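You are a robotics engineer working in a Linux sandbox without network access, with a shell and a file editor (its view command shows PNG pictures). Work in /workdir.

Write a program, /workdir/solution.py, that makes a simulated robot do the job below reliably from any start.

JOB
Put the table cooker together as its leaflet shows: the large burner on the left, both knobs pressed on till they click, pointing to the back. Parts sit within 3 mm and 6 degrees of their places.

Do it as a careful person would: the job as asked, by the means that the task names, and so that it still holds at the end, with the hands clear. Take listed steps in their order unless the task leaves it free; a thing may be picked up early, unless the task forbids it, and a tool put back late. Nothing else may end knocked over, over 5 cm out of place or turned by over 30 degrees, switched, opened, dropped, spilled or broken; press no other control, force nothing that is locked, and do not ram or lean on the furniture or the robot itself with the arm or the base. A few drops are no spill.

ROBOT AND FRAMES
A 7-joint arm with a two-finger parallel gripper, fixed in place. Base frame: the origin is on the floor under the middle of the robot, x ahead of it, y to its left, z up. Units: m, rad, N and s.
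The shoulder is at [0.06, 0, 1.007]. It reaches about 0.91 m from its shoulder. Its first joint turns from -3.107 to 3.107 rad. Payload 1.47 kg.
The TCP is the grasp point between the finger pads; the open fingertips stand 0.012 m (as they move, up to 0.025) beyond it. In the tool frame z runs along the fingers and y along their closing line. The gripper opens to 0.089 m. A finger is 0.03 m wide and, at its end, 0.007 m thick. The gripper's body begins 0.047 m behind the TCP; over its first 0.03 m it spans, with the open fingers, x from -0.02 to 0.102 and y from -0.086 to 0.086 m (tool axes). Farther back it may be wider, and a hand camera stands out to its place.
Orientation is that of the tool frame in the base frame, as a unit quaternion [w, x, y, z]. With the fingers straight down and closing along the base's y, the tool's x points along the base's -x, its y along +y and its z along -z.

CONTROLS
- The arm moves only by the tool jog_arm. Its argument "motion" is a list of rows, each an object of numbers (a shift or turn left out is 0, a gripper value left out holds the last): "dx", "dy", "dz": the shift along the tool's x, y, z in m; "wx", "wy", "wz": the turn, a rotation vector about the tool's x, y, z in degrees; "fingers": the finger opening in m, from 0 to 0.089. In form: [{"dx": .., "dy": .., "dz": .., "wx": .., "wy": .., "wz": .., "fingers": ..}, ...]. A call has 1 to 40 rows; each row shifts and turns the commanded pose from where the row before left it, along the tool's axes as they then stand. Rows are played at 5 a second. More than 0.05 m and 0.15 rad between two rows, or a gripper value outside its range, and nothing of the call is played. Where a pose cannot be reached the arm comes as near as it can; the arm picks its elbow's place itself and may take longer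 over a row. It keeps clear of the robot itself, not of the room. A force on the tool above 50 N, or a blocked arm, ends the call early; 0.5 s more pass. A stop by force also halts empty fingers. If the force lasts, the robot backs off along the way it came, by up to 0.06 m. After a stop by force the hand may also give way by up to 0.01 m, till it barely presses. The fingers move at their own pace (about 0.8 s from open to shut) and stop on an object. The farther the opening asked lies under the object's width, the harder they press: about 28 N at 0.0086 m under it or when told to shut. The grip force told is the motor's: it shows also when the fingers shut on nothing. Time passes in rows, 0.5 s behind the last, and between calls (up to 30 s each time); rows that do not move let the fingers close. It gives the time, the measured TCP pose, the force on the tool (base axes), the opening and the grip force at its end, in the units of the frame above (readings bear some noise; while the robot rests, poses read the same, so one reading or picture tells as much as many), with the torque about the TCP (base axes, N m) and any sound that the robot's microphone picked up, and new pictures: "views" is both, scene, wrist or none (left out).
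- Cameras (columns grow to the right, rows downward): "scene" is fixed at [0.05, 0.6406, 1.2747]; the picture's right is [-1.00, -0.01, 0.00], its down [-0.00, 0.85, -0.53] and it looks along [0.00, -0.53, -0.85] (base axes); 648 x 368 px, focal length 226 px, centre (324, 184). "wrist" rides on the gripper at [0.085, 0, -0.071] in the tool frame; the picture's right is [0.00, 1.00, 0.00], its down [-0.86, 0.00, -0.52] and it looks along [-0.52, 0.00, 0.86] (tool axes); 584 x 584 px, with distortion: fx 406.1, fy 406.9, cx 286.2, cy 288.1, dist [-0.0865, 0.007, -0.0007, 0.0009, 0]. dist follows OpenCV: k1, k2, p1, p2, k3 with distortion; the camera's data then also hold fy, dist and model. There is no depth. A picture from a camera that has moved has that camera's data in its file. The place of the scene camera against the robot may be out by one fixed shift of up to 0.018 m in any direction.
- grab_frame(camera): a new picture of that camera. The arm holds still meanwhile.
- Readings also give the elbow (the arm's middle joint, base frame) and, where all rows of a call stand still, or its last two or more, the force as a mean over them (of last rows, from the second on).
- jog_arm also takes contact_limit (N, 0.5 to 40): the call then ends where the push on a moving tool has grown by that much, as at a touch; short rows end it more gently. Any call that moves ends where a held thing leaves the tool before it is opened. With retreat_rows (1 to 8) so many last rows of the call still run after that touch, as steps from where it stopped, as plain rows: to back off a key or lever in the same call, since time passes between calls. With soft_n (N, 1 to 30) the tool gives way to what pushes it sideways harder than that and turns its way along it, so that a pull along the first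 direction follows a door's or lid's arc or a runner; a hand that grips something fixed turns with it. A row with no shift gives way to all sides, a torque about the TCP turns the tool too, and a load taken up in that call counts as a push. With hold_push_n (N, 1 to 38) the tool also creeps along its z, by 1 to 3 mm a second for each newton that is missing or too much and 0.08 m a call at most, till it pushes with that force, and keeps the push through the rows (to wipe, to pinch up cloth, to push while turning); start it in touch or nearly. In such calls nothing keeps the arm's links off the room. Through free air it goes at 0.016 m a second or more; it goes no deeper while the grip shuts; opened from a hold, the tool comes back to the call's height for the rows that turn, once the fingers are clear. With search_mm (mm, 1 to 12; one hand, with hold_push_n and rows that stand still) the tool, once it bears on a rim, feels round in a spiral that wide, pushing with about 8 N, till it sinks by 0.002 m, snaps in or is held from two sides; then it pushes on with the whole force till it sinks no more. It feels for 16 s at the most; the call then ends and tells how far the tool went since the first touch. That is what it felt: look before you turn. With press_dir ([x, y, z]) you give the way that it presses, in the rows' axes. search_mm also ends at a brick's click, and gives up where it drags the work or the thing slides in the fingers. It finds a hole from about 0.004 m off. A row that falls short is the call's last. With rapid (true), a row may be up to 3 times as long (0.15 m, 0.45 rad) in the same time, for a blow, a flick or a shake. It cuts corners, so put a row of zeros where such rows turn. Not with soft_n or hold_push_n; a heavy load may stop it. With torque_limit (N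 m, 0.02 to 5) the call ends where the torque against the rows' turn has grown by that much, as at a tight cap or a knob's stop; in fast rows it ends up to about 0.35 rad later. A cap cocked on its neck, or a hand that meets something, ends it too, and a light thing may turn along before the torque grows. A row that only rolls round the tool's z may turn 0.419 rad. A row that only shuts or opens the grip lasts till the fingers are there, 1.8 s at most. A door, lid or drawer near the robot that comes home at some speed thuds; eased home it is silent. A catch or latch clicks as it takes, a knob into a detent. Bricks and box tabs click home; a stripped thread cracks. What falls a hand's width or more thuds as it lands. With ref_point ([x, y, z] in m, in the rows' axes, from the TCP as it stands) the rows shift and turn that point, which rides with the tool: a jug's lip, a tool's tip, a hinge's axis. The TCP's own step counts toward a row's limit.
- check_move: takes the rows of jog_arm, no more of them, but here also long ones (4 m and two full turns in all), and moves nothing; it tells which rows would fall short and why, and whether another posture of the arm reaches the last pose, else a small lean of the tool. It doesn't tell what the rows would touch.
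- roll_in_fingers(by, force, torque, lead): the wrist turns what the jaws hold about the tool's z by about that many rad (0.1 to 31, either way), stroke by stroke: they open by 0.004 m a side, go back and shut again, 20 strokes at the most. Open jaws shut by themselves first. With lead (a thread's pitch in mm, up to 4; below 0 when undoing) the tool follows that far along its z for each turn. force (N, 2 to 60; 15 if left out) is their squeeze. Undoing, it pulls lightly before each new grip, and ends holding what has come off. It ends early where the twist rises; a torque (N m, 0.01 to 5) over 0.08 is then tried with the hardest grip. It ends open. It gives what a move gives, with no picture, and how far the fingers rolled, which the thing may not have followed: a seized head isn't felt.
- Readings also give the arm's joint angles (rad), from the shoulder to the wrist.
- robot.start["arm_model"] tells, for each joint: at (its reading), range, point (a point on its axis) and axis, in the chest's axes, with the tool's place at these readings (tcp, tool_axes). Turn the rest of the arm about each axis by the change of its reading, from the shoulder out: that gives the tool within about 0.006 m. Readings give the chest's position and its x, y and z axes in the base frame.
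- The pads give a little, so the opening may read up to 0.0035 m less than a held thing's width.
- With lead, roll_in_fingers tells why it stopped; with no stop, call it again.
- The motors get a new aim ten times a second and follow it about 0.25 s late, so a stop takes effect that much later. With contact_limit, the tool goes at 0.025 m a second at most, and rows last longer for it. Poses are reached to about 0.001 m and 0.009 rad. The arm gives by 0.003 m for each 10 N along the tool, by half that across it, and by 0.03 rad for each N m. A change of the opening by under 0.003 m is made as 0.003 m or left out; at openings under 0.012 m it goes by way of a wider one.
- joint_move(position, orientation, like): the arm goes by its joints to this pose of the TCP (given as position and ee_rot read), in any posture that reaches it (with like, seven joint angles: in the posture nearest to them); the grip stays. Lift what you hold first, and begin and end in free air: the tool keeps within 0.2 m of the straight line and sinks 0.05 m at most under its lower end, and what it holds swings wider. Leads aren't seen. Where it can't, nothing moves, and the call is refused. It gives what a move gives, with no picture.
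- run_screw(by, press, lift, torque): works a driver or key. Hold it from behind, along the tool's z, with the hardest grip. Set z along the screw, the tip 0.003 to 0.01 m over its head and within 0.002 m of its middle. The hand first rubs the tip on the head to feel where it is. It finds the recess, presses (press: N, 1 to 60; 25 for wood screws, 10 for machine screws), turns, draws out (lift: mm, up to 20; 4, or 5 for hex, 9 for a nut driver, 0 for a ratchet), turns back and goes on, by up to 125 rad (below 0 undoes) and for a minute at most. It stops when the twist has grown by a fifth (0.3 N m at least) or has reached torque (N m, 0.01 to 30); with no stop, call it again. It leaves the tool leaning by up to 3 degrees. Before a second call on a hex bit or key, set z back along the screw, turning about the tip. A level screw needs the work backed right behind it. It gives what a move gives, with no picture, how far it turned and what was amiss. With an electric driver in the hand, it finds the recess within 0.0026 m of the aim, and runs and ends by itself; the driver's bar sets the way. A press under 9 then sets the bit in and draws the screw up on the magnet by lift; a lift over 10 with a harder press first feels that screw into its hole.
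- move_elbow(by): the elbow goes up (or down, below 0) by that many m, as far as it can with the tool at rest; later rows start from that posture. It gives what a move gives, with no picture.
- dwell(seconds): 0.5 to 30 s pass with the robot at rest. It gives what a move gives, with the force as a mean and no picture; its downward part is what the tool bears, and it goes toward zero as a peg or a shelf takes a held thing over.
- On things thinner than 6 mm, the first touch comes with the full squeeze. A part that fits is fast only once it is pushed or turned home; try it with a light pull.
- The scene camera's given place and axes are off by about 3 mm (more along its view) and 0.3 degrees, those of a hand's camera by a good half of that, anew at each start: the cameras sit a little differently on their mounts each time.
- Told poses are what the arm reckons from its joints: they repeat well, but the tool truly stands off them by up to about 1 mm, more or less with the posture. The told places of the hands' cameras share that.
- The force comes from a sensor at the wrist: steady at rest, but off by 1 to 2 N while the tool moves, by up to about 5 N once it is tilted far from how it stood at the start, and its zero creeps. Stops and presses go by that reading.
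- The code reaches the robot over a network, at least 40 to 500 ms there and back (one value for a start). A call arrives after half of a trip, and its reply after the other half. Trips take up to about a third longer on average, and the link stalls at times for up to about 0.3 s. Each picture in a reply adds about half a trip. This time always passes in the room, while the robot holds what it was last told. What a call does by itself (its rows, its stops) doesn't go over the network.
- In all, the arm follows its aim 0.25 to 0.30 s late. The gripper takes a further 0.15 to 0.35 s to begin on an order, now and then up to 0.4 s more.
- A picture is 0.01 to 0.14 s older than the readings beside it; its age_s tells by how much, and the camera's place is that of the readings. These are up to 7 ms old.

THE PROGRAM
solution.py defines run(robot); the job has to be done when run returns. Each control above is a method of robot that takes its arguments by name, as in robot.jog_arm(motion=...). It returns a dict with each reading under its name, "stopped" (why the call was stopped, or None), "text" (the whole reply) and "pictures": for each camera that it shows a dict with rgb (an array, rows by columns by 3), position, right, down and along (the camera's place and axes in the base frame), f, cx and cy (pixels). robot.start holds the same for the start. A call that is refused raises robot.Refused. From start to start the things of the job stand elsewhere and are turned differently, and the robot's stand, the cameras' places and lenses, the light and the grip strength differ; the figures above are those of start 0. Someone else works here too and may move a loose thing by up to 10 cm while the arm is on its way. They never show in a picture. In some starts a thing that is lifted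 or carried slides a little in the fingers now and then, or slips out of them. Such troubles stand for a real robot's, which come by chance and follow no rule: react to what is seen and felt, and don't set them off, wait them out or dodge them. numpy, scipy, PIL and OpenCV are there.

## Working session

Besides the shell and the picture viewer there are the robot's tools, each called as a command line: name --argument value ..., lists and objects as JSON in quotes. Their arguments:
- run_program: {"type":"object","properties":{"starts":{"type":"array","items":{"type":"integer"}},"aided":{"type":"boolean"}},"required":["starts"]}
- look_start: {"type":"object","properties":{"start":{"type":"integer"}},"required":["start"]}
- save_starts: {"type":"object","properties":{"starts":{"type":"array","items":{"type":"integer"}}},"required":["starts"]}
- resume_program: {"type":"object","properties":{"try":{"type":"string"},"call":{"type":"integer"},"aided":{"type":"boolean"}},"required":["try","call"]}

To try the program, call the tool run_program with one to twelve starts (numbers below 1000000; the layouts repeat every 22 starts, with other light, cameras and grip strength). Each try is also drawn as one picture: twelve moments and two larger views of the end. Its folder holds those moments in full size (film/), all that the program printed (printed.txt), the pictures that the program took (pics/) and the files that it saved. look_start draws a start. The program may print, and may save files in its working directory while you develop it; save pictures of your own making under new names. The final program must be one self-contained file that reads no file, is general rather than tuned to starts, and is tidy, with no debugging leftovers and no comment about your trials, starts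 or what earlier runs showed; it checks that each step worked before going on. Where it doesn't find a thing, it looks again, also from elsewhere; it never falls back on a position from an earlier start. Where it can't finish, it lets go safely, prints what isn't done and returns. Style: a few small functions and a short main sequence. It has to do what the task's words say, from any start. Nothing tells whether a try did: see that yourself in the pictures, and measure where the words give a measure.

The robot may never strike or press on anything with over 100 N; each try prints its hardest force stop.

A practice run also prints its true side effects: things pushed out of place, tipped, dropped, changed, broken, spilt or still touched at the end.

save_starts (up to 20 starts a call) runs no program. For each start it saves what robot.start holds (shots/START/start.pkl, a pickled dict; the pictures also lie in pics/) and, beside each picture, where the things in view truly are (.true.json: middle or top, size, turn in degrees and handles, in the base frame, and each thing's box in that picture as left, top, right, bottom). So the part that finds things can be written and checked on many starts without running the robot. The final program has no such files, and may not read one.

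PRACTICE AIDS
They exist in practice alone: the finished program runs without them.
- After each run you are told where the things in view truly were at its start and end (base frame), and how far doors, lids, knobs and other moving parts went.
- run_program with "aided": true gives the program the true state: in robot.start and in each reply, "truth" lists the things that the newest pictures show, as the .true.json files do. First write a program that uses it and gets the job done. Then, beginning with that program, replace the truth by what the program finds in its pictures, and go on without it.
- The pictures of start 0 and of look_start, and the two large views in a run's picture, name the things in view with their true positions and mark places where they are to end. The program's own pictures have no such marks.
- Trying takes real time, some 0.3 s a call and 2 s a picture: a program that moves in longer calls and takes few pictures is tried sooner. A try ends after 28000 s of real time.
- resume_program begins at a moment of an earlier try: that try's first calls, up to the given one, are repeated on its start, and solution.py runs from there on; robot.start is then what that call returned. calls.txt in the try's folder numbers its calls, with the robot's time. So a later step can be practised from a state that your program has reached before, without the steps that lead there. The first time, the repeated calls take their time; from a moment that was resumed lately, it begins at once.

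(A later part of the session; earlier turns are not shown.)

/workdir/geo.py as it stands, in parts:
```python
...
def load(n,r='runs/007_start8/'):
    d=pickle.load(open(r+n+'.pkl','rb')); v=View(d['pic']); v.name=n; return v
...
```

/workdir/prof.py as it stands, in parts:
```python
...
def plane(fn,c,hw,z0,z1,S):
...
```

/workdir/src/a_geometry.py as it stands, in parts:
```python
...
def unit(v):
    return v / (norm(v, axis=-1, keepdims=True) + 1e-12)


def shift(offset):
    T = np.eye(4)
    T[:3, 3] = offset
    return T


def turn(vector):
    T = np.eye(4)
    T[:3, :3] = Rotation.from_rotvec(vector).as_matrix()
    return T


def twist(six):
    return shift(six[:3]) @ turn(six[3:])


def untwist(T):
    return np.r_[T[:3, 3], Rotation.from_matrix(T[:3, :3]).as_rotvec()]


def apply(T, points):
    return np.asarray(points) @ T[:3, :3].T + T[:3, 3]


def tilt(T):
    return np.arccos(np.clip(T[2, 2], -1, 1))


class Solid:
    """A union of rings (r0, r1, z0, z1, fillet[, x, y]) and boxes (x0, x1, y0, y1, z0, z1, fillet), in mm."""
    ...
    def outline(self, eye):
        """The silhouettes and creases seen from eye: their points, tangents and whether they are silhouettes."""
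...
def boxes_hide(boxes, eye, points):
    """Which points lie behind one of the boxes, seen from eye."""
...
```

View /workdir/v.png

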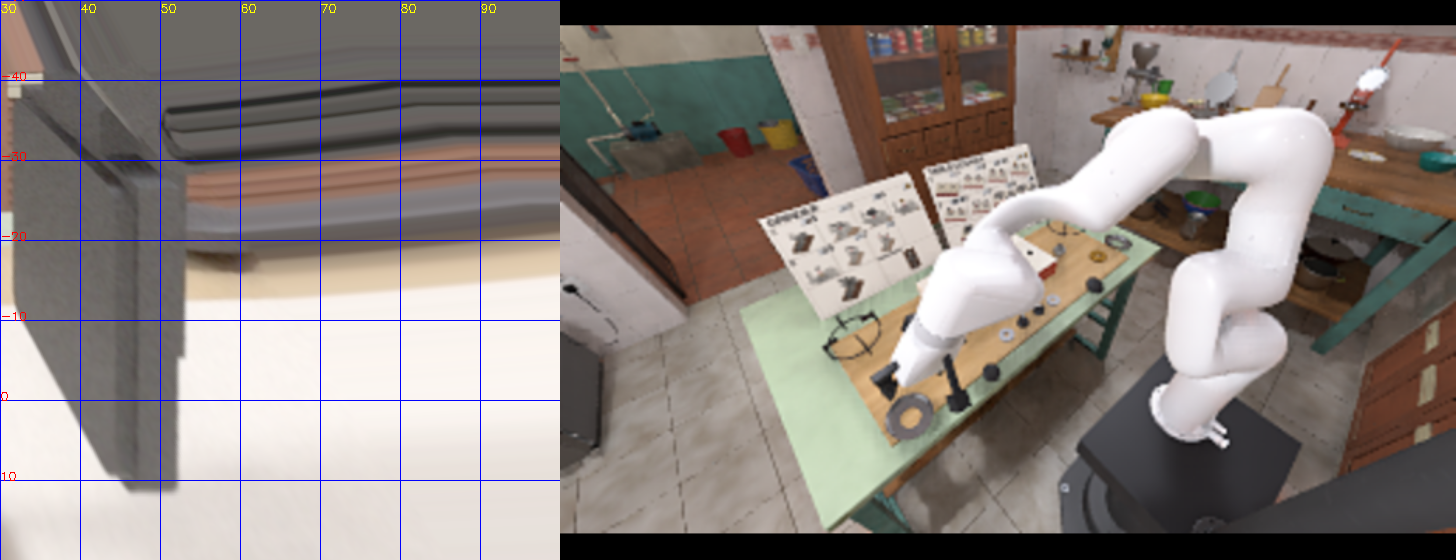

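```bash
cd /workdir; cat > src/b_models.py <<'E'


# ---------------------------------------------------------------- the cooker, its parts and the gripper

# The cooker's frame lies on its top, midway between the burners; x is to the right, y to the back.
BURNERS = np.array([[-97, 0, 0], [97, 0, 0]]) * MM
SPINDLES = np.array([[-40, -99, 0], [40, -99, 0]]) * MM
SOCKETS = np.array([burner + np.array([x, y, 0]) * 48.08 * MM for burner in BURNERS for x in (-1, 1) for y in (-1, 1)])
SOCKET_SHAPES = Solid([(0, 9, 0, 6.4, 0.8, x, y) for x, y, _ in SOCKETS / MM])
CASE = np.array([[-190, 190, -128, 82, -66, 0, 0]]) * MM
BOARD_LEVEL, TABLE_LEVEL = -66 * MM, -78 * MM
USUAL_TOP_HEIGHT = 0.82

SHOULDER = np.array([0.06, 0.0, 1.007])
CAMERA = np.array([0.085, 0.0, -0.071])
FULL_OPENING = 0.089


def fingertip(opening):
    """How far the fingertips stand beyond the TCP: the fingers swing on links of 55 mm."""
    return np.sqrt(0.055 ** 2 - (opening / 2 - 0.009) ** 2) - 0.030


def gripper_boxes(opening):
    """The fingers, their links, the palm and the camera, in the tool frame."""
    gap, tip = opening / 2 / MM, fingertip(opening) / MM
    boxes = [(-15, 15, *sorted((side * gap, side * (gap + 8))), tip - 42, tip, 0) for side in (-1, 1)]
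    boxes += [(-17, 17, *sorted((side * gap, side * (gap + 26))), -50, tip - 40, 0) for side in (-1, 1)]
    boxes += [(-20, 20, -gap - 42, gap + 42, -80, -47, 0), (-40, 40, -65, 65, -180, -77, 0),
              (20, 102, -25, 25, -110, -47, 0)]
    return np.array(boxes) * MM
E
cat > src/c_arm.py <<'E'


# ---------------------------------------------------------------- the arm

def azimuth(point):
    return np.arctan2(point[1], point[0] - SHOULDER[0])


def tool_axes(point, lean=0.0, roll=0.0):
    """The fingers down, leaning away from the robot; without roll the camera is on the far side."""
    return turn(Z * azimuth(point)) @ turn(-Y * lean) @ turn(X * np.pi) @ turn(Z * roll)


def posture(T):
    """A tool pose as (azimuth, radius, height, lean about x, lean about y, roll)."""
    local = inv(tool_axes(T[:3, 3])) @ T
    swing = unit(np.cross(Z, local[:3, 2])) * tilt(local)
    roll = untwist(turn(-swing) @ local)[5]
    return np.array([azimuth(T[:3, 3]), norm((T[:3, 3] - SHOULDER)[:2]), T[2, 3], *swing[:2], roll])


def from_posture(six):
    angle, radius, height, swing_x, swing_y, roll = six
    point = np.array([SHOULDER[0] + radius * np.cos(angle), radius * np.sin(angle), height])
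    return shift(point) @ tool_axes(point) @ turn([swing_x, swing_y, 0]) @ turn(Z * roll)


def spare_reach(T):
    """How much farther the wrist could stretch from the shoulder with the tool at T."""
    wrist = T[:3, 3] - 0.247 * T[:3, 2] - SHOULDER
    along = wrist @ T[:3, 2]
    return 0.648 - np.hypot(norm(wrist - along * T[:3, 2]) - 0.076, along)


class Arm:
    """The robot's controls in terms of poses."""

    def __init__(self, robot):
        self.robot = robot
        self.reading = robot.start
        self.mount = np.eye(4)  # the camera's true pose in the frame that it is told to have

    @property
    def pose(self):
        w, x, y, z = self.reading["ee_rot"]
        return shift(self.reading["position"]) @ turn(Rotation.from_quat([x, y, z, w]).as_rotvec())

    @property
    def opening(self):
        return self.reading["finger_gap"]

    def jog(self, rows, **options):
        """Play the rows; False if they were stopped."""
        for first in range(0, len(rows), 40):
            self.reading = self.robot.jog_arm(motion=rows[first:first + 40], **options)
            if self.reading["stopped"]:
                return False
        return True

    def follow(self, poses, fingers=None, **options):
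        rows = []
        for before, after in zip([self.pose, *poses], poses):
            step = untwist(inv(before) @ after) / [1, 1, 1, DEG, DEG, DEG]
            rows.append(dict(zip(("dx", "dy", "dz", "wx", "wy", "wz"), map(float, step))))
        if fingers is not None:
            rows[0]["fingers"] = float(fingers)
        return self.jog(rows, **options)

    def line(self, goal, step=0.02, **options):
        """Move straight to the goal."""
        start = self.pose
        way = untwist(inv(start) @ goal)
        count = int(max(norm(way[:3]) / step, norm(way[3:]) / 0.1)) + 1
        return self.follow([start @ twist(way * k / count) for k in range(1, count + 1)], **options)

    def sweep(self, goals, step=0.035, **options):
        """Move through the goals on arcs round the robot, never rolling the wrist through its stop."""
        poses, start = [], posture(self.pose)
        for goal in goals:
            way = posture(goal) - start
            length = norm(way[:3] * [max(start[1], start[1] + way[1]), 1, 1])
            count = int(max(length / step, (abs(way[0]) + norm(way[3:5]) + abs(way[5])) / 0.13)) + 1
            poses += [from_posture(start + way * k / count) for k in range(1, count + 1)]
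            start = start + way
        return self.follow(poses, **options)

    def unfold(self, goal):
        """Go to the goal with the elbow up and the wrist in the middle of its range."""
        x, y, z, w = Rotation.from_matrix(goal[:3, :3]).as_quat()
        self.reading = self.robot.joint_move(position=goal[:3, 3].tolist(), orientation=[w, x, y, z],
                                             like=[float(azimuth(goal[:3, 3])), 0, 0, 1.8, 0, 1.4, 0])

    def picture(self):
        self.jog([{}], views="wrist")
        return View(self.reading["pictures"]["wrist"], self.mount, self.pose, self.opening)
E
cat > src/d_vision.py <<'E'


# ---------------------------------------------------------------- pictures and model fitting

class View:
    """One picture of the wrist camera."""

    def __init__(self, picture, mount, tool, opening):
        axes = Rotation.from_matrix(np.column_stack([picture[k] for k in ("right", "down", "along")]))
        self.told = shift(picture["position"]) @ turn(axes.as_rotvec())
        self.pose = self.told @ mount
        self.tool = tool
        self.lens = np.array([[picture["f"], 0, picture["cx"]], [0, picture["fy"], picture["cy"]], [0, 0, 1]])
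        self.dist = np.array(picture["dist"], float)
        self.rgb = cv2.GaussianBlur(np.asarray(picture["rgb"], np.float32), (0, 0), 0.8)
        self.screens = [(tool, gripper_boxes(opening)[:6])]  # (pose, boxes) of what may hide things

    @property
    def eye(self):
        return self.pose[:3, 3]

    def project(self, points):
        q = (points - self.eye) @ self.pose[:3, :3]
        x, y = np.moveaxis(np.clip(q[..., :2] / np.maximum(q[..., 2:], 1e-4), -1.3, 1.3), -1, 0)
        k1, k2, p1, p2, k3 = self.dist
        r = x * x + y * y
        f = 1 + r * (k1 + r * (k2 + r * k3))
        u, v = x * f + 2 * p1 * x * y + p2 * (r + 2 * x * x), y * f + p1 * (r + 2 * y * y) + 2 * p2 * x * y
        return np.stack([u, v], -1) * self.lens.diagonal()[:2] + self.lens[:2, 2]

    def on_level(self, pixels, height):
        """Where the pixels' rays meet a level plane."""
        xy = cv2.undistortPoints(np.reshape(pixels, (-1, 1, 2)).astype(float), self.lens, self.dist)[:, 0]
        rays = np.c_[xy, np.ones(len(xy))] @ self.pose[:3, :3].T
        return self.eye + rays * (height - self.eye[2]) / rays[:, 2:]

    def sample(self, pixels):
        u, v = np.moveaxis(np.atleast_2d(pixels.T).T.astype(np.float32), -1, 0)
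        return cv2.remap(self.rgb, u, v, cv2.INTER_LINEAR, borderMode=cv2.BORDER_REPLICATE)

    def shows(self, points):
        pixels = self.project(points)
        seen = ((pixels > 4) & (pixels < np.array(self.rgb.shape[1::-1]) - 5)).all(-1)
        for frame, boxes in self.screens:
            seen &= ~boxes_hide(boxes, apply(inv(frame), self.eye), apply(inv(frame), points))
        return seen


def find_edges(view, points, tangents, reach):
    """Search across each outline point for an edge.

    Gives the way to the edge in pixels, how that changes as the point moves, and the edge's clearness (0 to 1).
    """
    pixels = view.project(points)
    along = unit(view.project(points + MM * tangents) - pixels)
    across = along[:, ::-1] * [1, -1]
    normals = unit(np.cross(tangents, points - view.eye))
    gain = ((view.project(points + MM * normals) - pixels) * across).sum(1, keepdims=True) / MM
    steps = np.arange(-np.ceil(reach) - 2, np.ceil(reach) + 2.1, 0.5)
    lines = pixels[:, None] + steps[:, None] * across[:, None]
    colour = sum(view.sample(lines + k * along[:, None]) for k in (-1.2, 0, 1.2)) / 3
    slope = norm(colour[:, 4:] - colour[:, :-4], axis=-1) / 2
    before, here, after, steps = slope[:, :-2], slope[:, 1:-1], slope[:, 2:], steps[3:-3]
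    merit = (here >= after) * (here > before) * here * np.exp(-0.5 * (steps / reach) ** 2)
    best = np.arange(len(points)), merit.argmax(1)
    a, b, c = before[best], here[best], after[best]
    way = steps[best[1]] + 0.25 * np.clip((a - c) / np.minimum(a - 2 * b + c, -1e-6), -1, 1)
    return way, gain * normals, (merit[best] > 0) * b * b / (b * b + 36)


def match_outline(view, solid, T, reach):
    """Match the solid's outline at T with the picture: points, gradients, ways, weights and the share that fits."""
    points, tangents, silhouette = solid.outline(apply(inv(T), view.eye))
    points, tangents = apply(T, points), tangents @ T[:3, :3].T
    seen = view.shows(points)
    if seen.sum() < 12:
        return np.zeros((0, 3)), np.zeros((0, 3)), np.zeros(0), np.zeros(0), 0.0
    way, gradient, clearness = find_edges(view, points[seen], tangents[seen], reach)
    worth = np.where(silhouette[seen], 1.0, 0.4)
    weight = worth * clearness / (1 + (2 * way / reach) ** 2) * min(1.0, 80 / worth.sum())
    return points[seen], gradient, way, weight, np.average(clearness * np.exp(-0.5 * way ** 2), weights=worth)


def jacobian(frame, points, gradient):
    """How the pixels move with a twist of the points in the given frame."""
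    gradient = gradient @ frame[:3, :3]
    return np.c_[gradient, np.cross(apply(inv(frame), points), gradient)]


def fit(solid, guess, views, spread, reaches=(8, 5, 3, 2, 2)):
    """The pose near the guess at which the outline fits best, and how well (0 to 1).

    The spread tells how sure the guess is, in mm and degrees along the solid's axes.
    """
    prior = np.diag((np.array(spread) * [MM, MM, MM, DEG, DEG, DEG]) ** -2.0)
    middle = shift(solid.centre)
    T = guess
    for reach in reaches:
        matrix, vector = prior.copy(), -prior @ untwist(inv(guess @ middle) @ T @ middle)
        shares = []
        for view in views:
            points, gradient, way, weight, share = match_outline(view, solid, T, reach)
            J = jacobian(T @ middle, points, gradient)
            matrix += J.T @ (J * weight[:, None])
            vector += J.T @ (weight * way)
            shares.append(share)
        T = T @ middle @ twist(np.linalg.solve(matrix, vector)) @ inv(middle)
    return T, float(np.mean(shares))


# ---------------------------------------------------------------- finding the cooker

def dark_spots(view):
    """Pixels of small, round, dark things on a bright ground."""
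    grey = view.rgb.mean(2)
    ground = cv2.morphologyEx(grey, cv2.MORPH_CLOSE, np.ones((35, 35), np.uint8))
    contours, _ = cv2.findContours((grey < 0.55 * ground).astype(np.uint8), cv2.RETR_LIST, cv2.CHAIN_APPROX_NONE)
    circles = [(cv2.minEnclosingCircle(c), cv2.contourArea(cv2.convexHull(c))) for c in contours]
    return np.array([centre for (centre, r), area in circles if 5 < r < 16 and area > 0.55 * np.pi * r * r])


def spot_cooker(view):
    """The cooker's rough pose from the pattern of its eight rubber sockets, or None."""
    spots = dark_spots(view)
    if len(spots) < len(SOCKETS):
        return None
    spots = view.on_level(spots, USUAL_TOP_HEIGHT) @ [1, 1j, 0]
    pattern = SOCKETS @ [1, 1j, 0]
    best, least = None, 3 * MM
    for first in spots:
        for last in spots:
            factor = (last - first) / (pattern[-1] - pattern[0])
            middle = (first + last) / 2
            facing_robot = (1j * factor * np.conj(middle)).real > 0
            if 0.8 < abs(factor) < 1.25 and facing_robot:
                miss = np.abs((middle + factor * pattern)[:, None] - spots).min(1).mean()
                if miss < least:
                    best, least = (middle, factor), miss
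    if best is None:
        return None
    middle, factor = best
    centre = view.eye + (np.array([middle.real, middle.imag, USUAL_TOP_HEIGHT]) - view.eye) / abs(factor)
    return shift(centre - 3 * MM * Z) @ turn(Z * np.angle(factor))


def calibrate(cooker, views):
    """Fit the cooker's pose and the camera's mount to the sockets in all views."""
    prior = np.diag((np.array([20, 20, 20, 0.02, 0.02, 10, 2, 2, 3, 0.3, 0.3, 0.3])
                     * np.tile([MM, MM, MM, DEG, DEG, DEG], 2)) ** -2.0)
    mount = np.eye(4)
    for reach in (12, 12, 10, 8, 6, 4, 3, 2, 2):
        matrix, vector, shares = prior.copy(), -prior @ np.r_[np.zeros(6), untwist(mount)], []
        for view in views:
            view.pose = view.told @ mount
            points, gradient, way, weight, share = match_outline(view, SOCKET_SHAPES, cooker, reach)
            J = np.c_[jacobian(cooker, points, gradient), -jacobian(view.pose, points, gradient)]
            matrix += J.T @ (J * weight[:, None])
            vector += J.T @ (weight * way)
            shares.append(share)
        step = np.linalg.solve(matrix, vector)
        cooker, mount = cooker @ twist(step[:6]), mount @ twist(step[6:])
    return cooker, mount, min(shares)


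def viewpoint(target, distance, roll=0.0, lean=20 * DEG, angle=24 * DEG):
    """A tool pose within reach from which the camera sees the target at that angle from the fingers' line."""
    sight = CAMERA + distance * np.array([-np.sin(angle), 0, np.cos(angle)])
    for lean in np.arange(lean, 70 * DEG, 3 * DEG):
        T = shift(target) @ tool_axes(target, lean, roll) @ shift(-sight)
        if spare_reach(T) > 0.03:
            break
    return T


def find_cooker(arm):
    """Look round for the cooker, then measure it and the camera's mount from several sides."""
    for k, (radius, angle) in enumerate([(r, a) for r in (0.62, 0.48) for a in (25, 0, 50, -25, 75, -50, -75)]):
        target = SHOULDER + [radius * np.cos(angle * DEG), radius * np.sin(angle * DEG), USUAL_TOP_HEIGHT - SHOULDER[2]]
        goal = viewpoint(target, 0.42)
        arm.sweep([goal]) if k else arm.unfold(goal)
        cooker = spot_cooker(arm.picture())
        if cooker is None:
            continue
        views = []
        for point, distance, roll in ((0 * X, 0.28, 100), (0 * X, 0.30, 0), (0 * X, 0.28, -100),
                                      (BURNERS[0], 0.19, 0), (BURNERS[1], 0.19, 0)):
            arm.sweep([viewpoint(apply(cooker, point), distance, roll * DEG, 10 * DEG, 28 * DEG)])
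            views.append(arm.picture())
        cooker, mount, share = calibrate(cooker, views)
        print("cooker", cooker[:3, 3].round(4), np.round(untwist(cooker)[5] / DEG, 2), (untwist(mount) / [MM, MM, MM, DEG, DEG, DEG]).round(2), round(share, 2))
        if share > 0.5:
            arm.mount = mount
            return cooker
    return None
E
cat > src/z_collect.py <<'E'


import pickle
def run(robot):
    arm = Arm(robot)
    log = []
    plain = arm.picture
    def picture(tag="cal"):
        v = plain()
        log.append(dict(tag=tag, pic=arm.reading["pictures"]["wrist"], tool=arm.pose, opening=arm.opening, truth=arm.reading.get("truth"), q=arm.reading["joint angles"]))
        return v
    arm.picture = picture
    cooker = find_cooker(arm)
    things = {}
    for x in (0.38, 0.13, -0.13, -0.38):
        t = apply(cooker, [x, -0.09, BOARD_LEVEL])
        roll = azimuth(t) - untwist(cooker)[5] - np.pi / 2
        if not arm.sweep([viewpoint(t, 0.43, roll, 22 * DEG, 20 * DEG)]): print("stopped", arm.reading["text"])
        arm.picture("survey")
        for t in arm.reading["truth"]: things[t["name"], tuple(t["centre"])] = t
    parts = [t for t in things.values() if not any(w in t["name"] for w in ("board", "body", "leaflet"))]
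    parts.sort(key=lambda t: azimuth(t["centre"]), reverse=True)
    for t in parts:
        c = np.array(t["centre"])
        if abs(c[2] - 0.77) > 0.04: continue
        d = 0.27 if "support" in t["name"] else 0.24
        goals = [viewpoint(c, d, 0, 22 * DEG, 22 * DEG), viewpoint(c, d - .03, 0, 10 * DEG, 38 * DEG)]
        for g in goals:
            if not arm.sweep([g]) or norm(arm.pose[:3, 3] - g[:3, 3]) > .005: print("short", t["name"], spare_reach(g), arm.reading["text"])
            arm.picture(t)
    pickle.dump(dict(log=log, cooker=cooker, mount=arm.mount), open("log.pkl", "wb"))
    print(len(parts), "q3", np.abs([l["q"][2] for l in log]).max(), arm.reading["clock"])
E
cat src/a_*.py src/b_*.py src/c_*.py src/d_*.py src/z_collect.py > solution.py; python3 - <<'E'
import sys; sys.path.insert(0,'/workdir')
from solution import *
import pickle
V=[]
for i in range(12):
    d=pickle.load(open(f'/workdir/runs/007_start8/b{i}.pkl','rb'));T=np.eye(4);T[:3,:3]=d['R'];T[:3,3]=d['p'];V.append(View(d['pic'],np.eye(4),T,.0888))
c=spot_cooker(V[0]);print(c)
for sub in (V,[V[i] for i in (0,1,4,10)]):
    c2,m,s=calibrate(c,sub);print(c2[:3,3],untwist(c2)[5]/DEG,untwist(m)/[MM,MM,MM,DEG,DEG,DEG],s)
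print(fingertip(np.array([.089,.06,.03,0])))
T=viewpoint(np.array([.6,.3,.8]),.3,1.0);print(np.abs(from_posture(posture(T))-T).max(),posture(T))
E
```

```text
None
Traceback (most recent call last):
    m, n = a.shape[-2:]
    ^^^^
ValueError: not enough values to unpack (expected 2, got 0)

During handling of the above exception, another exception occurred:

Traceback (most recent call last):
  File "<stdin>", line 9, in <module>
  File "/workdir/solution.py", line 422, in calibrate
    points, gradient, way, weight, share = match_outline(view, SOCKET_SHAPES, cooker, reach)
                                           ~~~~~~~~~~~~~^^^^^^^^^^^^^^^^^^^^^^^^^^^^^^^^^^^^
  File "/workdir/solution.py", line 340, in match_outline
    points, tangents, silhouette = solid.outline(apply(inv(T), view.eye))
                                                       ~~~^^^
numpy.linalg.LinAlgError: 0-dimensional array given. Array must be at least two-dimensional
```

run_program --starts '[2,15]' --aided true

```text
start 2: the program ran to its end; ended at 123 s after 80 calls; force stops 0; side effects: none; picture: runs/008_start2/film.png
truly, at the start (base frame, m): drip dish middle [0.178, 0.694, 0.758], turned 33.0 degrees; large burner base middle [0.281, 0.557, 0.773], turned 7.0 degrees; large flame ring middle [0.582, 0.139, 0.757], turned -161.0 degrees; large burner cap middle [0.515, 0.193, 0.758], turned -146.0 degrees; pan support middle [0.39, 0.723, 0.781], turned -40.0 degrees; knob bezel middle [0.365, 0.41, 0.756], turned -49.0 degrees; drip dish middle [0.751, 0.014, 0.757], turned 36.0 degrees; small burner base middle [0.845, 0.026, 0.76], turned 13.0 degrees; small flame ring middle [0.197, 0.519, 0.752], turned 64.0 degrees; small burner cap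 middle [0.337, 0.485, 0.758], turned 50.0 degrees; pan support middle [0.818, 0.274, 0.775], turned 132.0 degrees; knob bezel middle [0.486, 0.269, 0.756], turned -49.0 degrees; gas knob middle [0.357, 0.33, 0.759], turned -157.0 degrees; gas knob middle [0.446, 0.315, 0.765], turned -14.0 degrees
truly, at the end (base frame, m): drip dish middle [0.178, 0.694, 0.758], turned 33.0 degrees; large burner base middle [0.281, 0.557, 0.773], turned 7.0 degrees; large flame ring middle [0.582, 0.139, 0.757], turned -161.0 degrees; large burner cap middle [0.515, 0.193, 0.758], turned -146.0 degrees; pan support middle [0.39, 0.723, 0.781], turned -40.0 degrees; knob bezel middle [0.365, 0.41, 0.756], turned -49.0 degrees; drip dish middle [0.751, 0.014, 0.757], turned 36.0 degrees; small burner base middle [0.845, 0.026, 0.76], turned 13.0 degrees; small flame ring middle [0.197, 0.519, 0.752], turned 64.0 degrees; small burner cap middle [0.337, 0.485, 0.758], turned 50.0 degrees; pan support middle [0.818, 0.274, 0.775], turned 132.0 degrees; knob bezel middle [0.486, 0.269, 0.756], turned -49.0 degrees; gas knob middle [0.357, 0.33, 0.759], turned -157.0 degrees; gas knob middle [0.446, 0.315, 0.765], turned -14.0 degrees
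cooker [0.5751 0.4677 0.8168] -49.34 [-1.79  1.08  0.04  0.02  0.26 -0.04] 0.9
14 q3 1.098 122.4

start 15: the program ran to its end; ended at 121 s after 80 calls; force stops 0; side effects: none; picture: runs/008_start15/film.png
truly, at the start (base frame, m): drip dish middle [0.138, 0.681, 0.758], turned 28.0 degrees; large burner base middle [0.3, 0.593, 0.773], turned -45.0 degrees; large flame ring middle [0.618, 0.16, 0.757], turned -45.0 degrees; large burner cap middle [0.554, 0.231, 0.758], turned -45.0 degrees; pan support middle [0.286, 0.793, 0.775], turned -132.0 degrees; knob bezel middle [0.367, 0.415, 0.756], turned -45.0 degrees; drip dish middle [0.712, 0.078, 0.758], turned 138.0 degrees; small burner base middle [0.693, 0.228, 0.773], turned 49.0 degrees; small flame ring middle [0.215, 0.532, 0.757], turned 121.0 degrees; small burner cap middle [0.278, 0.438, 0.756], turned 153.0 degrees; pan support middle [0.804, 0.292, 0.781], turned -145.0 degrees; knob bezel middle [0.499, 0.285, 0.756], turned -45.0 degrees; gas knob middle [0.41, 0.372, 0.765], turned -80.0 degrees; gas knob middle [0.456, 0.327, 0.765], turned -10.0 degrees
truly, at the end (base frame, m): drip dish middle [0.138, 0.681, 0.758], turned 28.0 degrees; large burner base middle [0.3, 0.593, 0.773], turned -45.0 degrees; large flame ring middle [0.618, 0.16, 0.757], turned -45.0 degrees; large burner cap middle [0.554, 0.231, 0.758], turned -45.0 degrees; pan support middle [0.286, 0.793, 0.775], turned -132.0 degrees; knob bezel middle [0.367, 0.415, 0.756], turned -45.0 degrees; drip dish middle [0.712, 0.078, 0.758], turned 138.0 degrees; small burner base middle [0.693, 0.228, 0.773], turned 49.0 degrees; small flame ring middle [0.215, 0.532, 0.757], turned 121.0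 degrees; small burner cap middle [0.278, 0.438, 0.756], turned 153.0 degrees; pan support middle [0.804, 0.292, 0.781], turned -145.0 degrees; knob bezel middle [0.499, 0.285, 0.756], turned -45.0 degrees; gas knob middle [0.41, 0.372, 0.765], turned -80.0 degrees; gas knob middle [0.456, 0.327, 0.765], turned -10.0 degrees; table cooker leaflet middle [0.974, 0.448, 0.873], turned -48.0 degrees; cooker parts board middle [0.521, 0.439, 0.746], turned -45.0 degrees
cooker [0.5712 0.4897 0.8195] -44.5 [-1.08  1.41 -2.44 -0.22  0.06 -0.07] 0.91
14 q3 0.813 121.0
```

```bash
cd /workdir && ls && cat src/a_geometry.py src/b_models.py
```

```text
cal8.pkl
cal8b.pkl
core.py
fing.py
geo.py
geo1.py
geo2.py
geo3.py
geo4.py
geo5.py
lib0.py
m_scene_a.png
m_scene_b.png
m_wrist.png
mont.py
pics
prof.py
runs
shots
solution.py
src
start0
tab.py
tab.txt
tab2.py
v.png
"""Assemble the table cooker in the order of its leaflet.

Everything is found with the wrist camera: colour suggests where a part may be, and the
outline of the part's model is then fitted to the edges in the pictures.
Poses are 4x4 matrices in the base frame unless said otherwise.
"""
from dataclasses import dataclass

import cv2
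import numpy as np
from numpy.linalg import inv, norm
from scipy.spatial.transform import Rotation

MM = 0.001
DEG = np.pi / 180
X, Y, Z = np.eye(3)


# ---------------------------------------------------------------- geometry

def unit(v):
    return v / (norm(v, axis=-1, keepdims=True) + 1e-12)


def shift(offset):
    T = np.eye(4)
    T[:3, 3] = offset
    return T


def turn(vector):
    T = np.eye(4)
    T[:3, :3] = Rotation.from_rotvec(vector).as_matrix()
    return T


def twist(six):
    return shift(six[:3]) @ turn(six[3:])


def untwist(T):
    return np.r_[T[:3, 3], Rotation.from_matrix(T[:3, :3]).as_rotvec()]


def apply(T, points):
    return np.asarray(points) @ T[:3, :3].T + T[:3, 3]


def tilt(T):
    return np.arccos(np.clip(T[2, 2], -1, 1))


class Solid:
    """A union of rings (r0, r1, z0, z1, fillet[, x, y]) and boxes (x0, x1, y0, y1, z0, z1, fillet), in mm."""

    def __init__(self, rings=(), boxes=(), step=3 * MM):
        self.rings = np.array([(*ring, 0, 0)[:7] for ring in rings], float).reshape(-1, 7) * MM
        self.boxes = np.array(boxes, float).reshape(-1, 7) * MM
        edges = np.vstack([self._ring_edges(ring, step) for ring in self.rings]
                          + [self._box_edges(box, step) for box in self.boxes])
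        self.spine, self.tangent, self.outward, self.fillet = np.split(edges, [3, 6, 9], axis=1)
        self.skin = self.spine + self.fillet * self.outward
        self.centre = (self.skin.min(0) + self.skin.max(0)) / 2

    @staticmethod
    def _ring_edges(ring, step):
        r0, r1, z0, z1, fillet, x, y = ring
        corners = {}
        for r, side in [(r0 + fillet, -1), (r1 - fillet, 1)][int(r0 == 0):]:
            for z, end in (z0 + fillet, -1), (z1 - fillet, 1):
                corners[round(r, 6), round(z, 6)] = side, end
        rows = []
        for (r, z), (side, end) in corners.items():
            for a in np.linspace(0, 2 * np.pi, int(np.clip(2 * np.pi * r / step, 20, 72)), endpoint=False):
                c, s = np.cos(a), np.sin(a)
                rows.append((x + r * c, y + r * s, z, -s, c, 0, *unit(np.array([side * c, side * s, end])), fillet))
        return rows

    @staticmethod
    def _box_edges(box, step):
        ends = np.round([box[0:6:2] + box[6], box[1:6:2] - box[6]], 6).T
        rows = []
        for k, axis in enumerate(np.eye(3)):
            along = np.linspace(*ends[k], int(np.ptp(ends[k]) / step) + 2)[1:-1]
            grid = np.meshgrid(*[along if j == k else np.unique(ends[j]) for j in range(3)])
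            for p in np.stack(grid, -1).reshape(-1, 3):
                rows.append((*p, *axis, *unit(np.sign(p - ends.mean(1)) * (1 - axis)), box[6]))
        return np.reshape(rows, (-1, 10))

    def distance(self, p):
        """Signed distance of points from the surface."""
        x, y, z = np.moveaxis(p, -1, 0)
        best = box_distance(self.boxes, p)
        for r0, r1, z0, z1, fillet, cx, cy in self.rings:
            r = np.hypot(x - cx, y - cy)
            a = (np.maximum(r - r1, r0 - r) if r0 else r - r1) + fillet
            b = np.maximum(z - z1, z0 - z) + fillet
            gap = np.hypot(np.maximum(a, 0), np.maximum(b, 0)) + np.minimum(np.maximum(a, b), 0)
            best = np.minimum(best, gap - fillet)
        return best

    def _clear(self, points, rays, *stages):
        """Which of the rays miss the solid at all the given distances (mm) from their points."""
        clear = np.ones(len(points), bool)
        for steps in stages:
            probes = points[clear, None] + rays[clear, None] * (np.array(steps) * MM)[:, None]
            clear[clear] = self.distance(probes).min(1) > 0
        return clear

    def outline(self, eye):
        """The silhouettes and creases seen from eye: their points, tangents and whether they are silhouettes."""
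        rays = unit(eye - self.spine)
        across = unit(np.cross(self.tangent, rays))
        ahead = [1, 4, 6, 9, 12, 15], range(18, 70, 4)
        sides = [self._clear(self.spine + (self.fillet + 0.3 * MM) * n, rays, [-2, 0, 2, -5], *ahead)
                 for n in (across, -across)]
        creases = ~sides[0] & ~sides[1] & self._clear(self.skin + 0.3 * MM * self.outward, rays, [0, 2], *ahead)
        points = [(self.spine + self.fillet * across)[sides[0]], (self.spine - self.fillet * across)[sides[1]],
                  self.skin[creases]]
        tangents = [self.tangent[seen] for seen in (*sides, creases)]
        return np.vstack(points), np.vstack(tangents), np.repeat([True, True, False], [len(p) for p in points])


def box_distance(boxes, p):
    best = np.full(p.shape[:-1], np.inf)
    for box in boxes:
        a, b, c = (np.maximum(p[..., k] - box[2 * k + 1], box[2 * k] - p[..., k]) + box[6] for k in range(3))
        outside = np.sqrt(np.maximum(a, 0) ** 2 + np.maximum(b, 0) ** 2 + np.maximum(c, 0) ** 2)
        best = np.minimum(best, outside + np.minimum(np.maximum(a, np.maximum(b, c)), 0) - box[6])
    return best


def boxes_hide(boxes, eye, points):
    """Which points lie behind one of the boxes, seen from eye."""
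    rays = points - eye + 1e-9
    hidden = np.zeros(points.shape[:-1], bool)
    for box in boxes:
        a, b = (box[0:6:2] - eye) / rays, (box[1:6:2] - eye) / rays
        enter, leave = np.minimum(a, b).max(-1), np.maximum(a, b).min(-1)
        hidden |= (enter < leave) & (enter < 1) & (enter > 0)
    return hidden


# ---------------------------------------------------------------- the cooker, its parts and the gripper

# The cooker's frame lies on its top, midway between the burners; x is to the right, y to the back.
BURNERS = np.array([[-97, 0, 0], [97, 0, 0]]) * MM
SPINDLES = np.array([[-40, -99, 0], [40, -99, 0]]) * MM
SOCKETS = np.array([burner + np.array([x, y, 0]) * 48.08 * MM for burner in BURNERS for x in (-1, 1) for y in (-1, 1)])
SOCKET_SHAPES = Solid([(0, 9, 0, 6.4, 0.8, x, y) for x, y, _ in SOCKETS / MM])
CASE = np.array([[-190, 190, -128, 82, -66, 0, 0]]) * MM
BOARD_LEVEL, TABLE_LEVEL = -66 * MM, -78 * MM
USUAL_TOP_HEIGHT = 0.82

SHOULDER = np.array([0.06, 0.0, 1.007])
CAMERA = np.array([0.085, 0.0, -0.071])
FULL_OPENING = 0.089


def fingertip(opening):
    """How far the fingertips stand beyond the TCP: the fingers swing on links of 55 mm."""
    return np.sqrt(0.055 ** 2 - (opening / 2 - 0.009) ** 2) - 0.030


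def gripper_boxes(opening):
    """The fingers, their links, the palm and the camera, in the tool frame."""
    gap, tip = opening / 2 / MM, fingertip(opening) / MM
    boxes = [(-15, 15, *sorted((side * gap, side * (gap + 8))), tip - 42, tip, 0) for side in (-1, 1)]
    boxes += [(-17, 17, *sorted((side * gap, side * (gap + 26))), -50, tip - 40, 0) for side in (-1, 1)]
    boxes += [(-20, 20, -gap - 42, gap + 42, -80, -47, 0), (-40, 40, -65, 65, -180, -77, 0),
              (20, 102, -25, 25, -110, -47, 0)]
    return np.array(boxes) * MM
```

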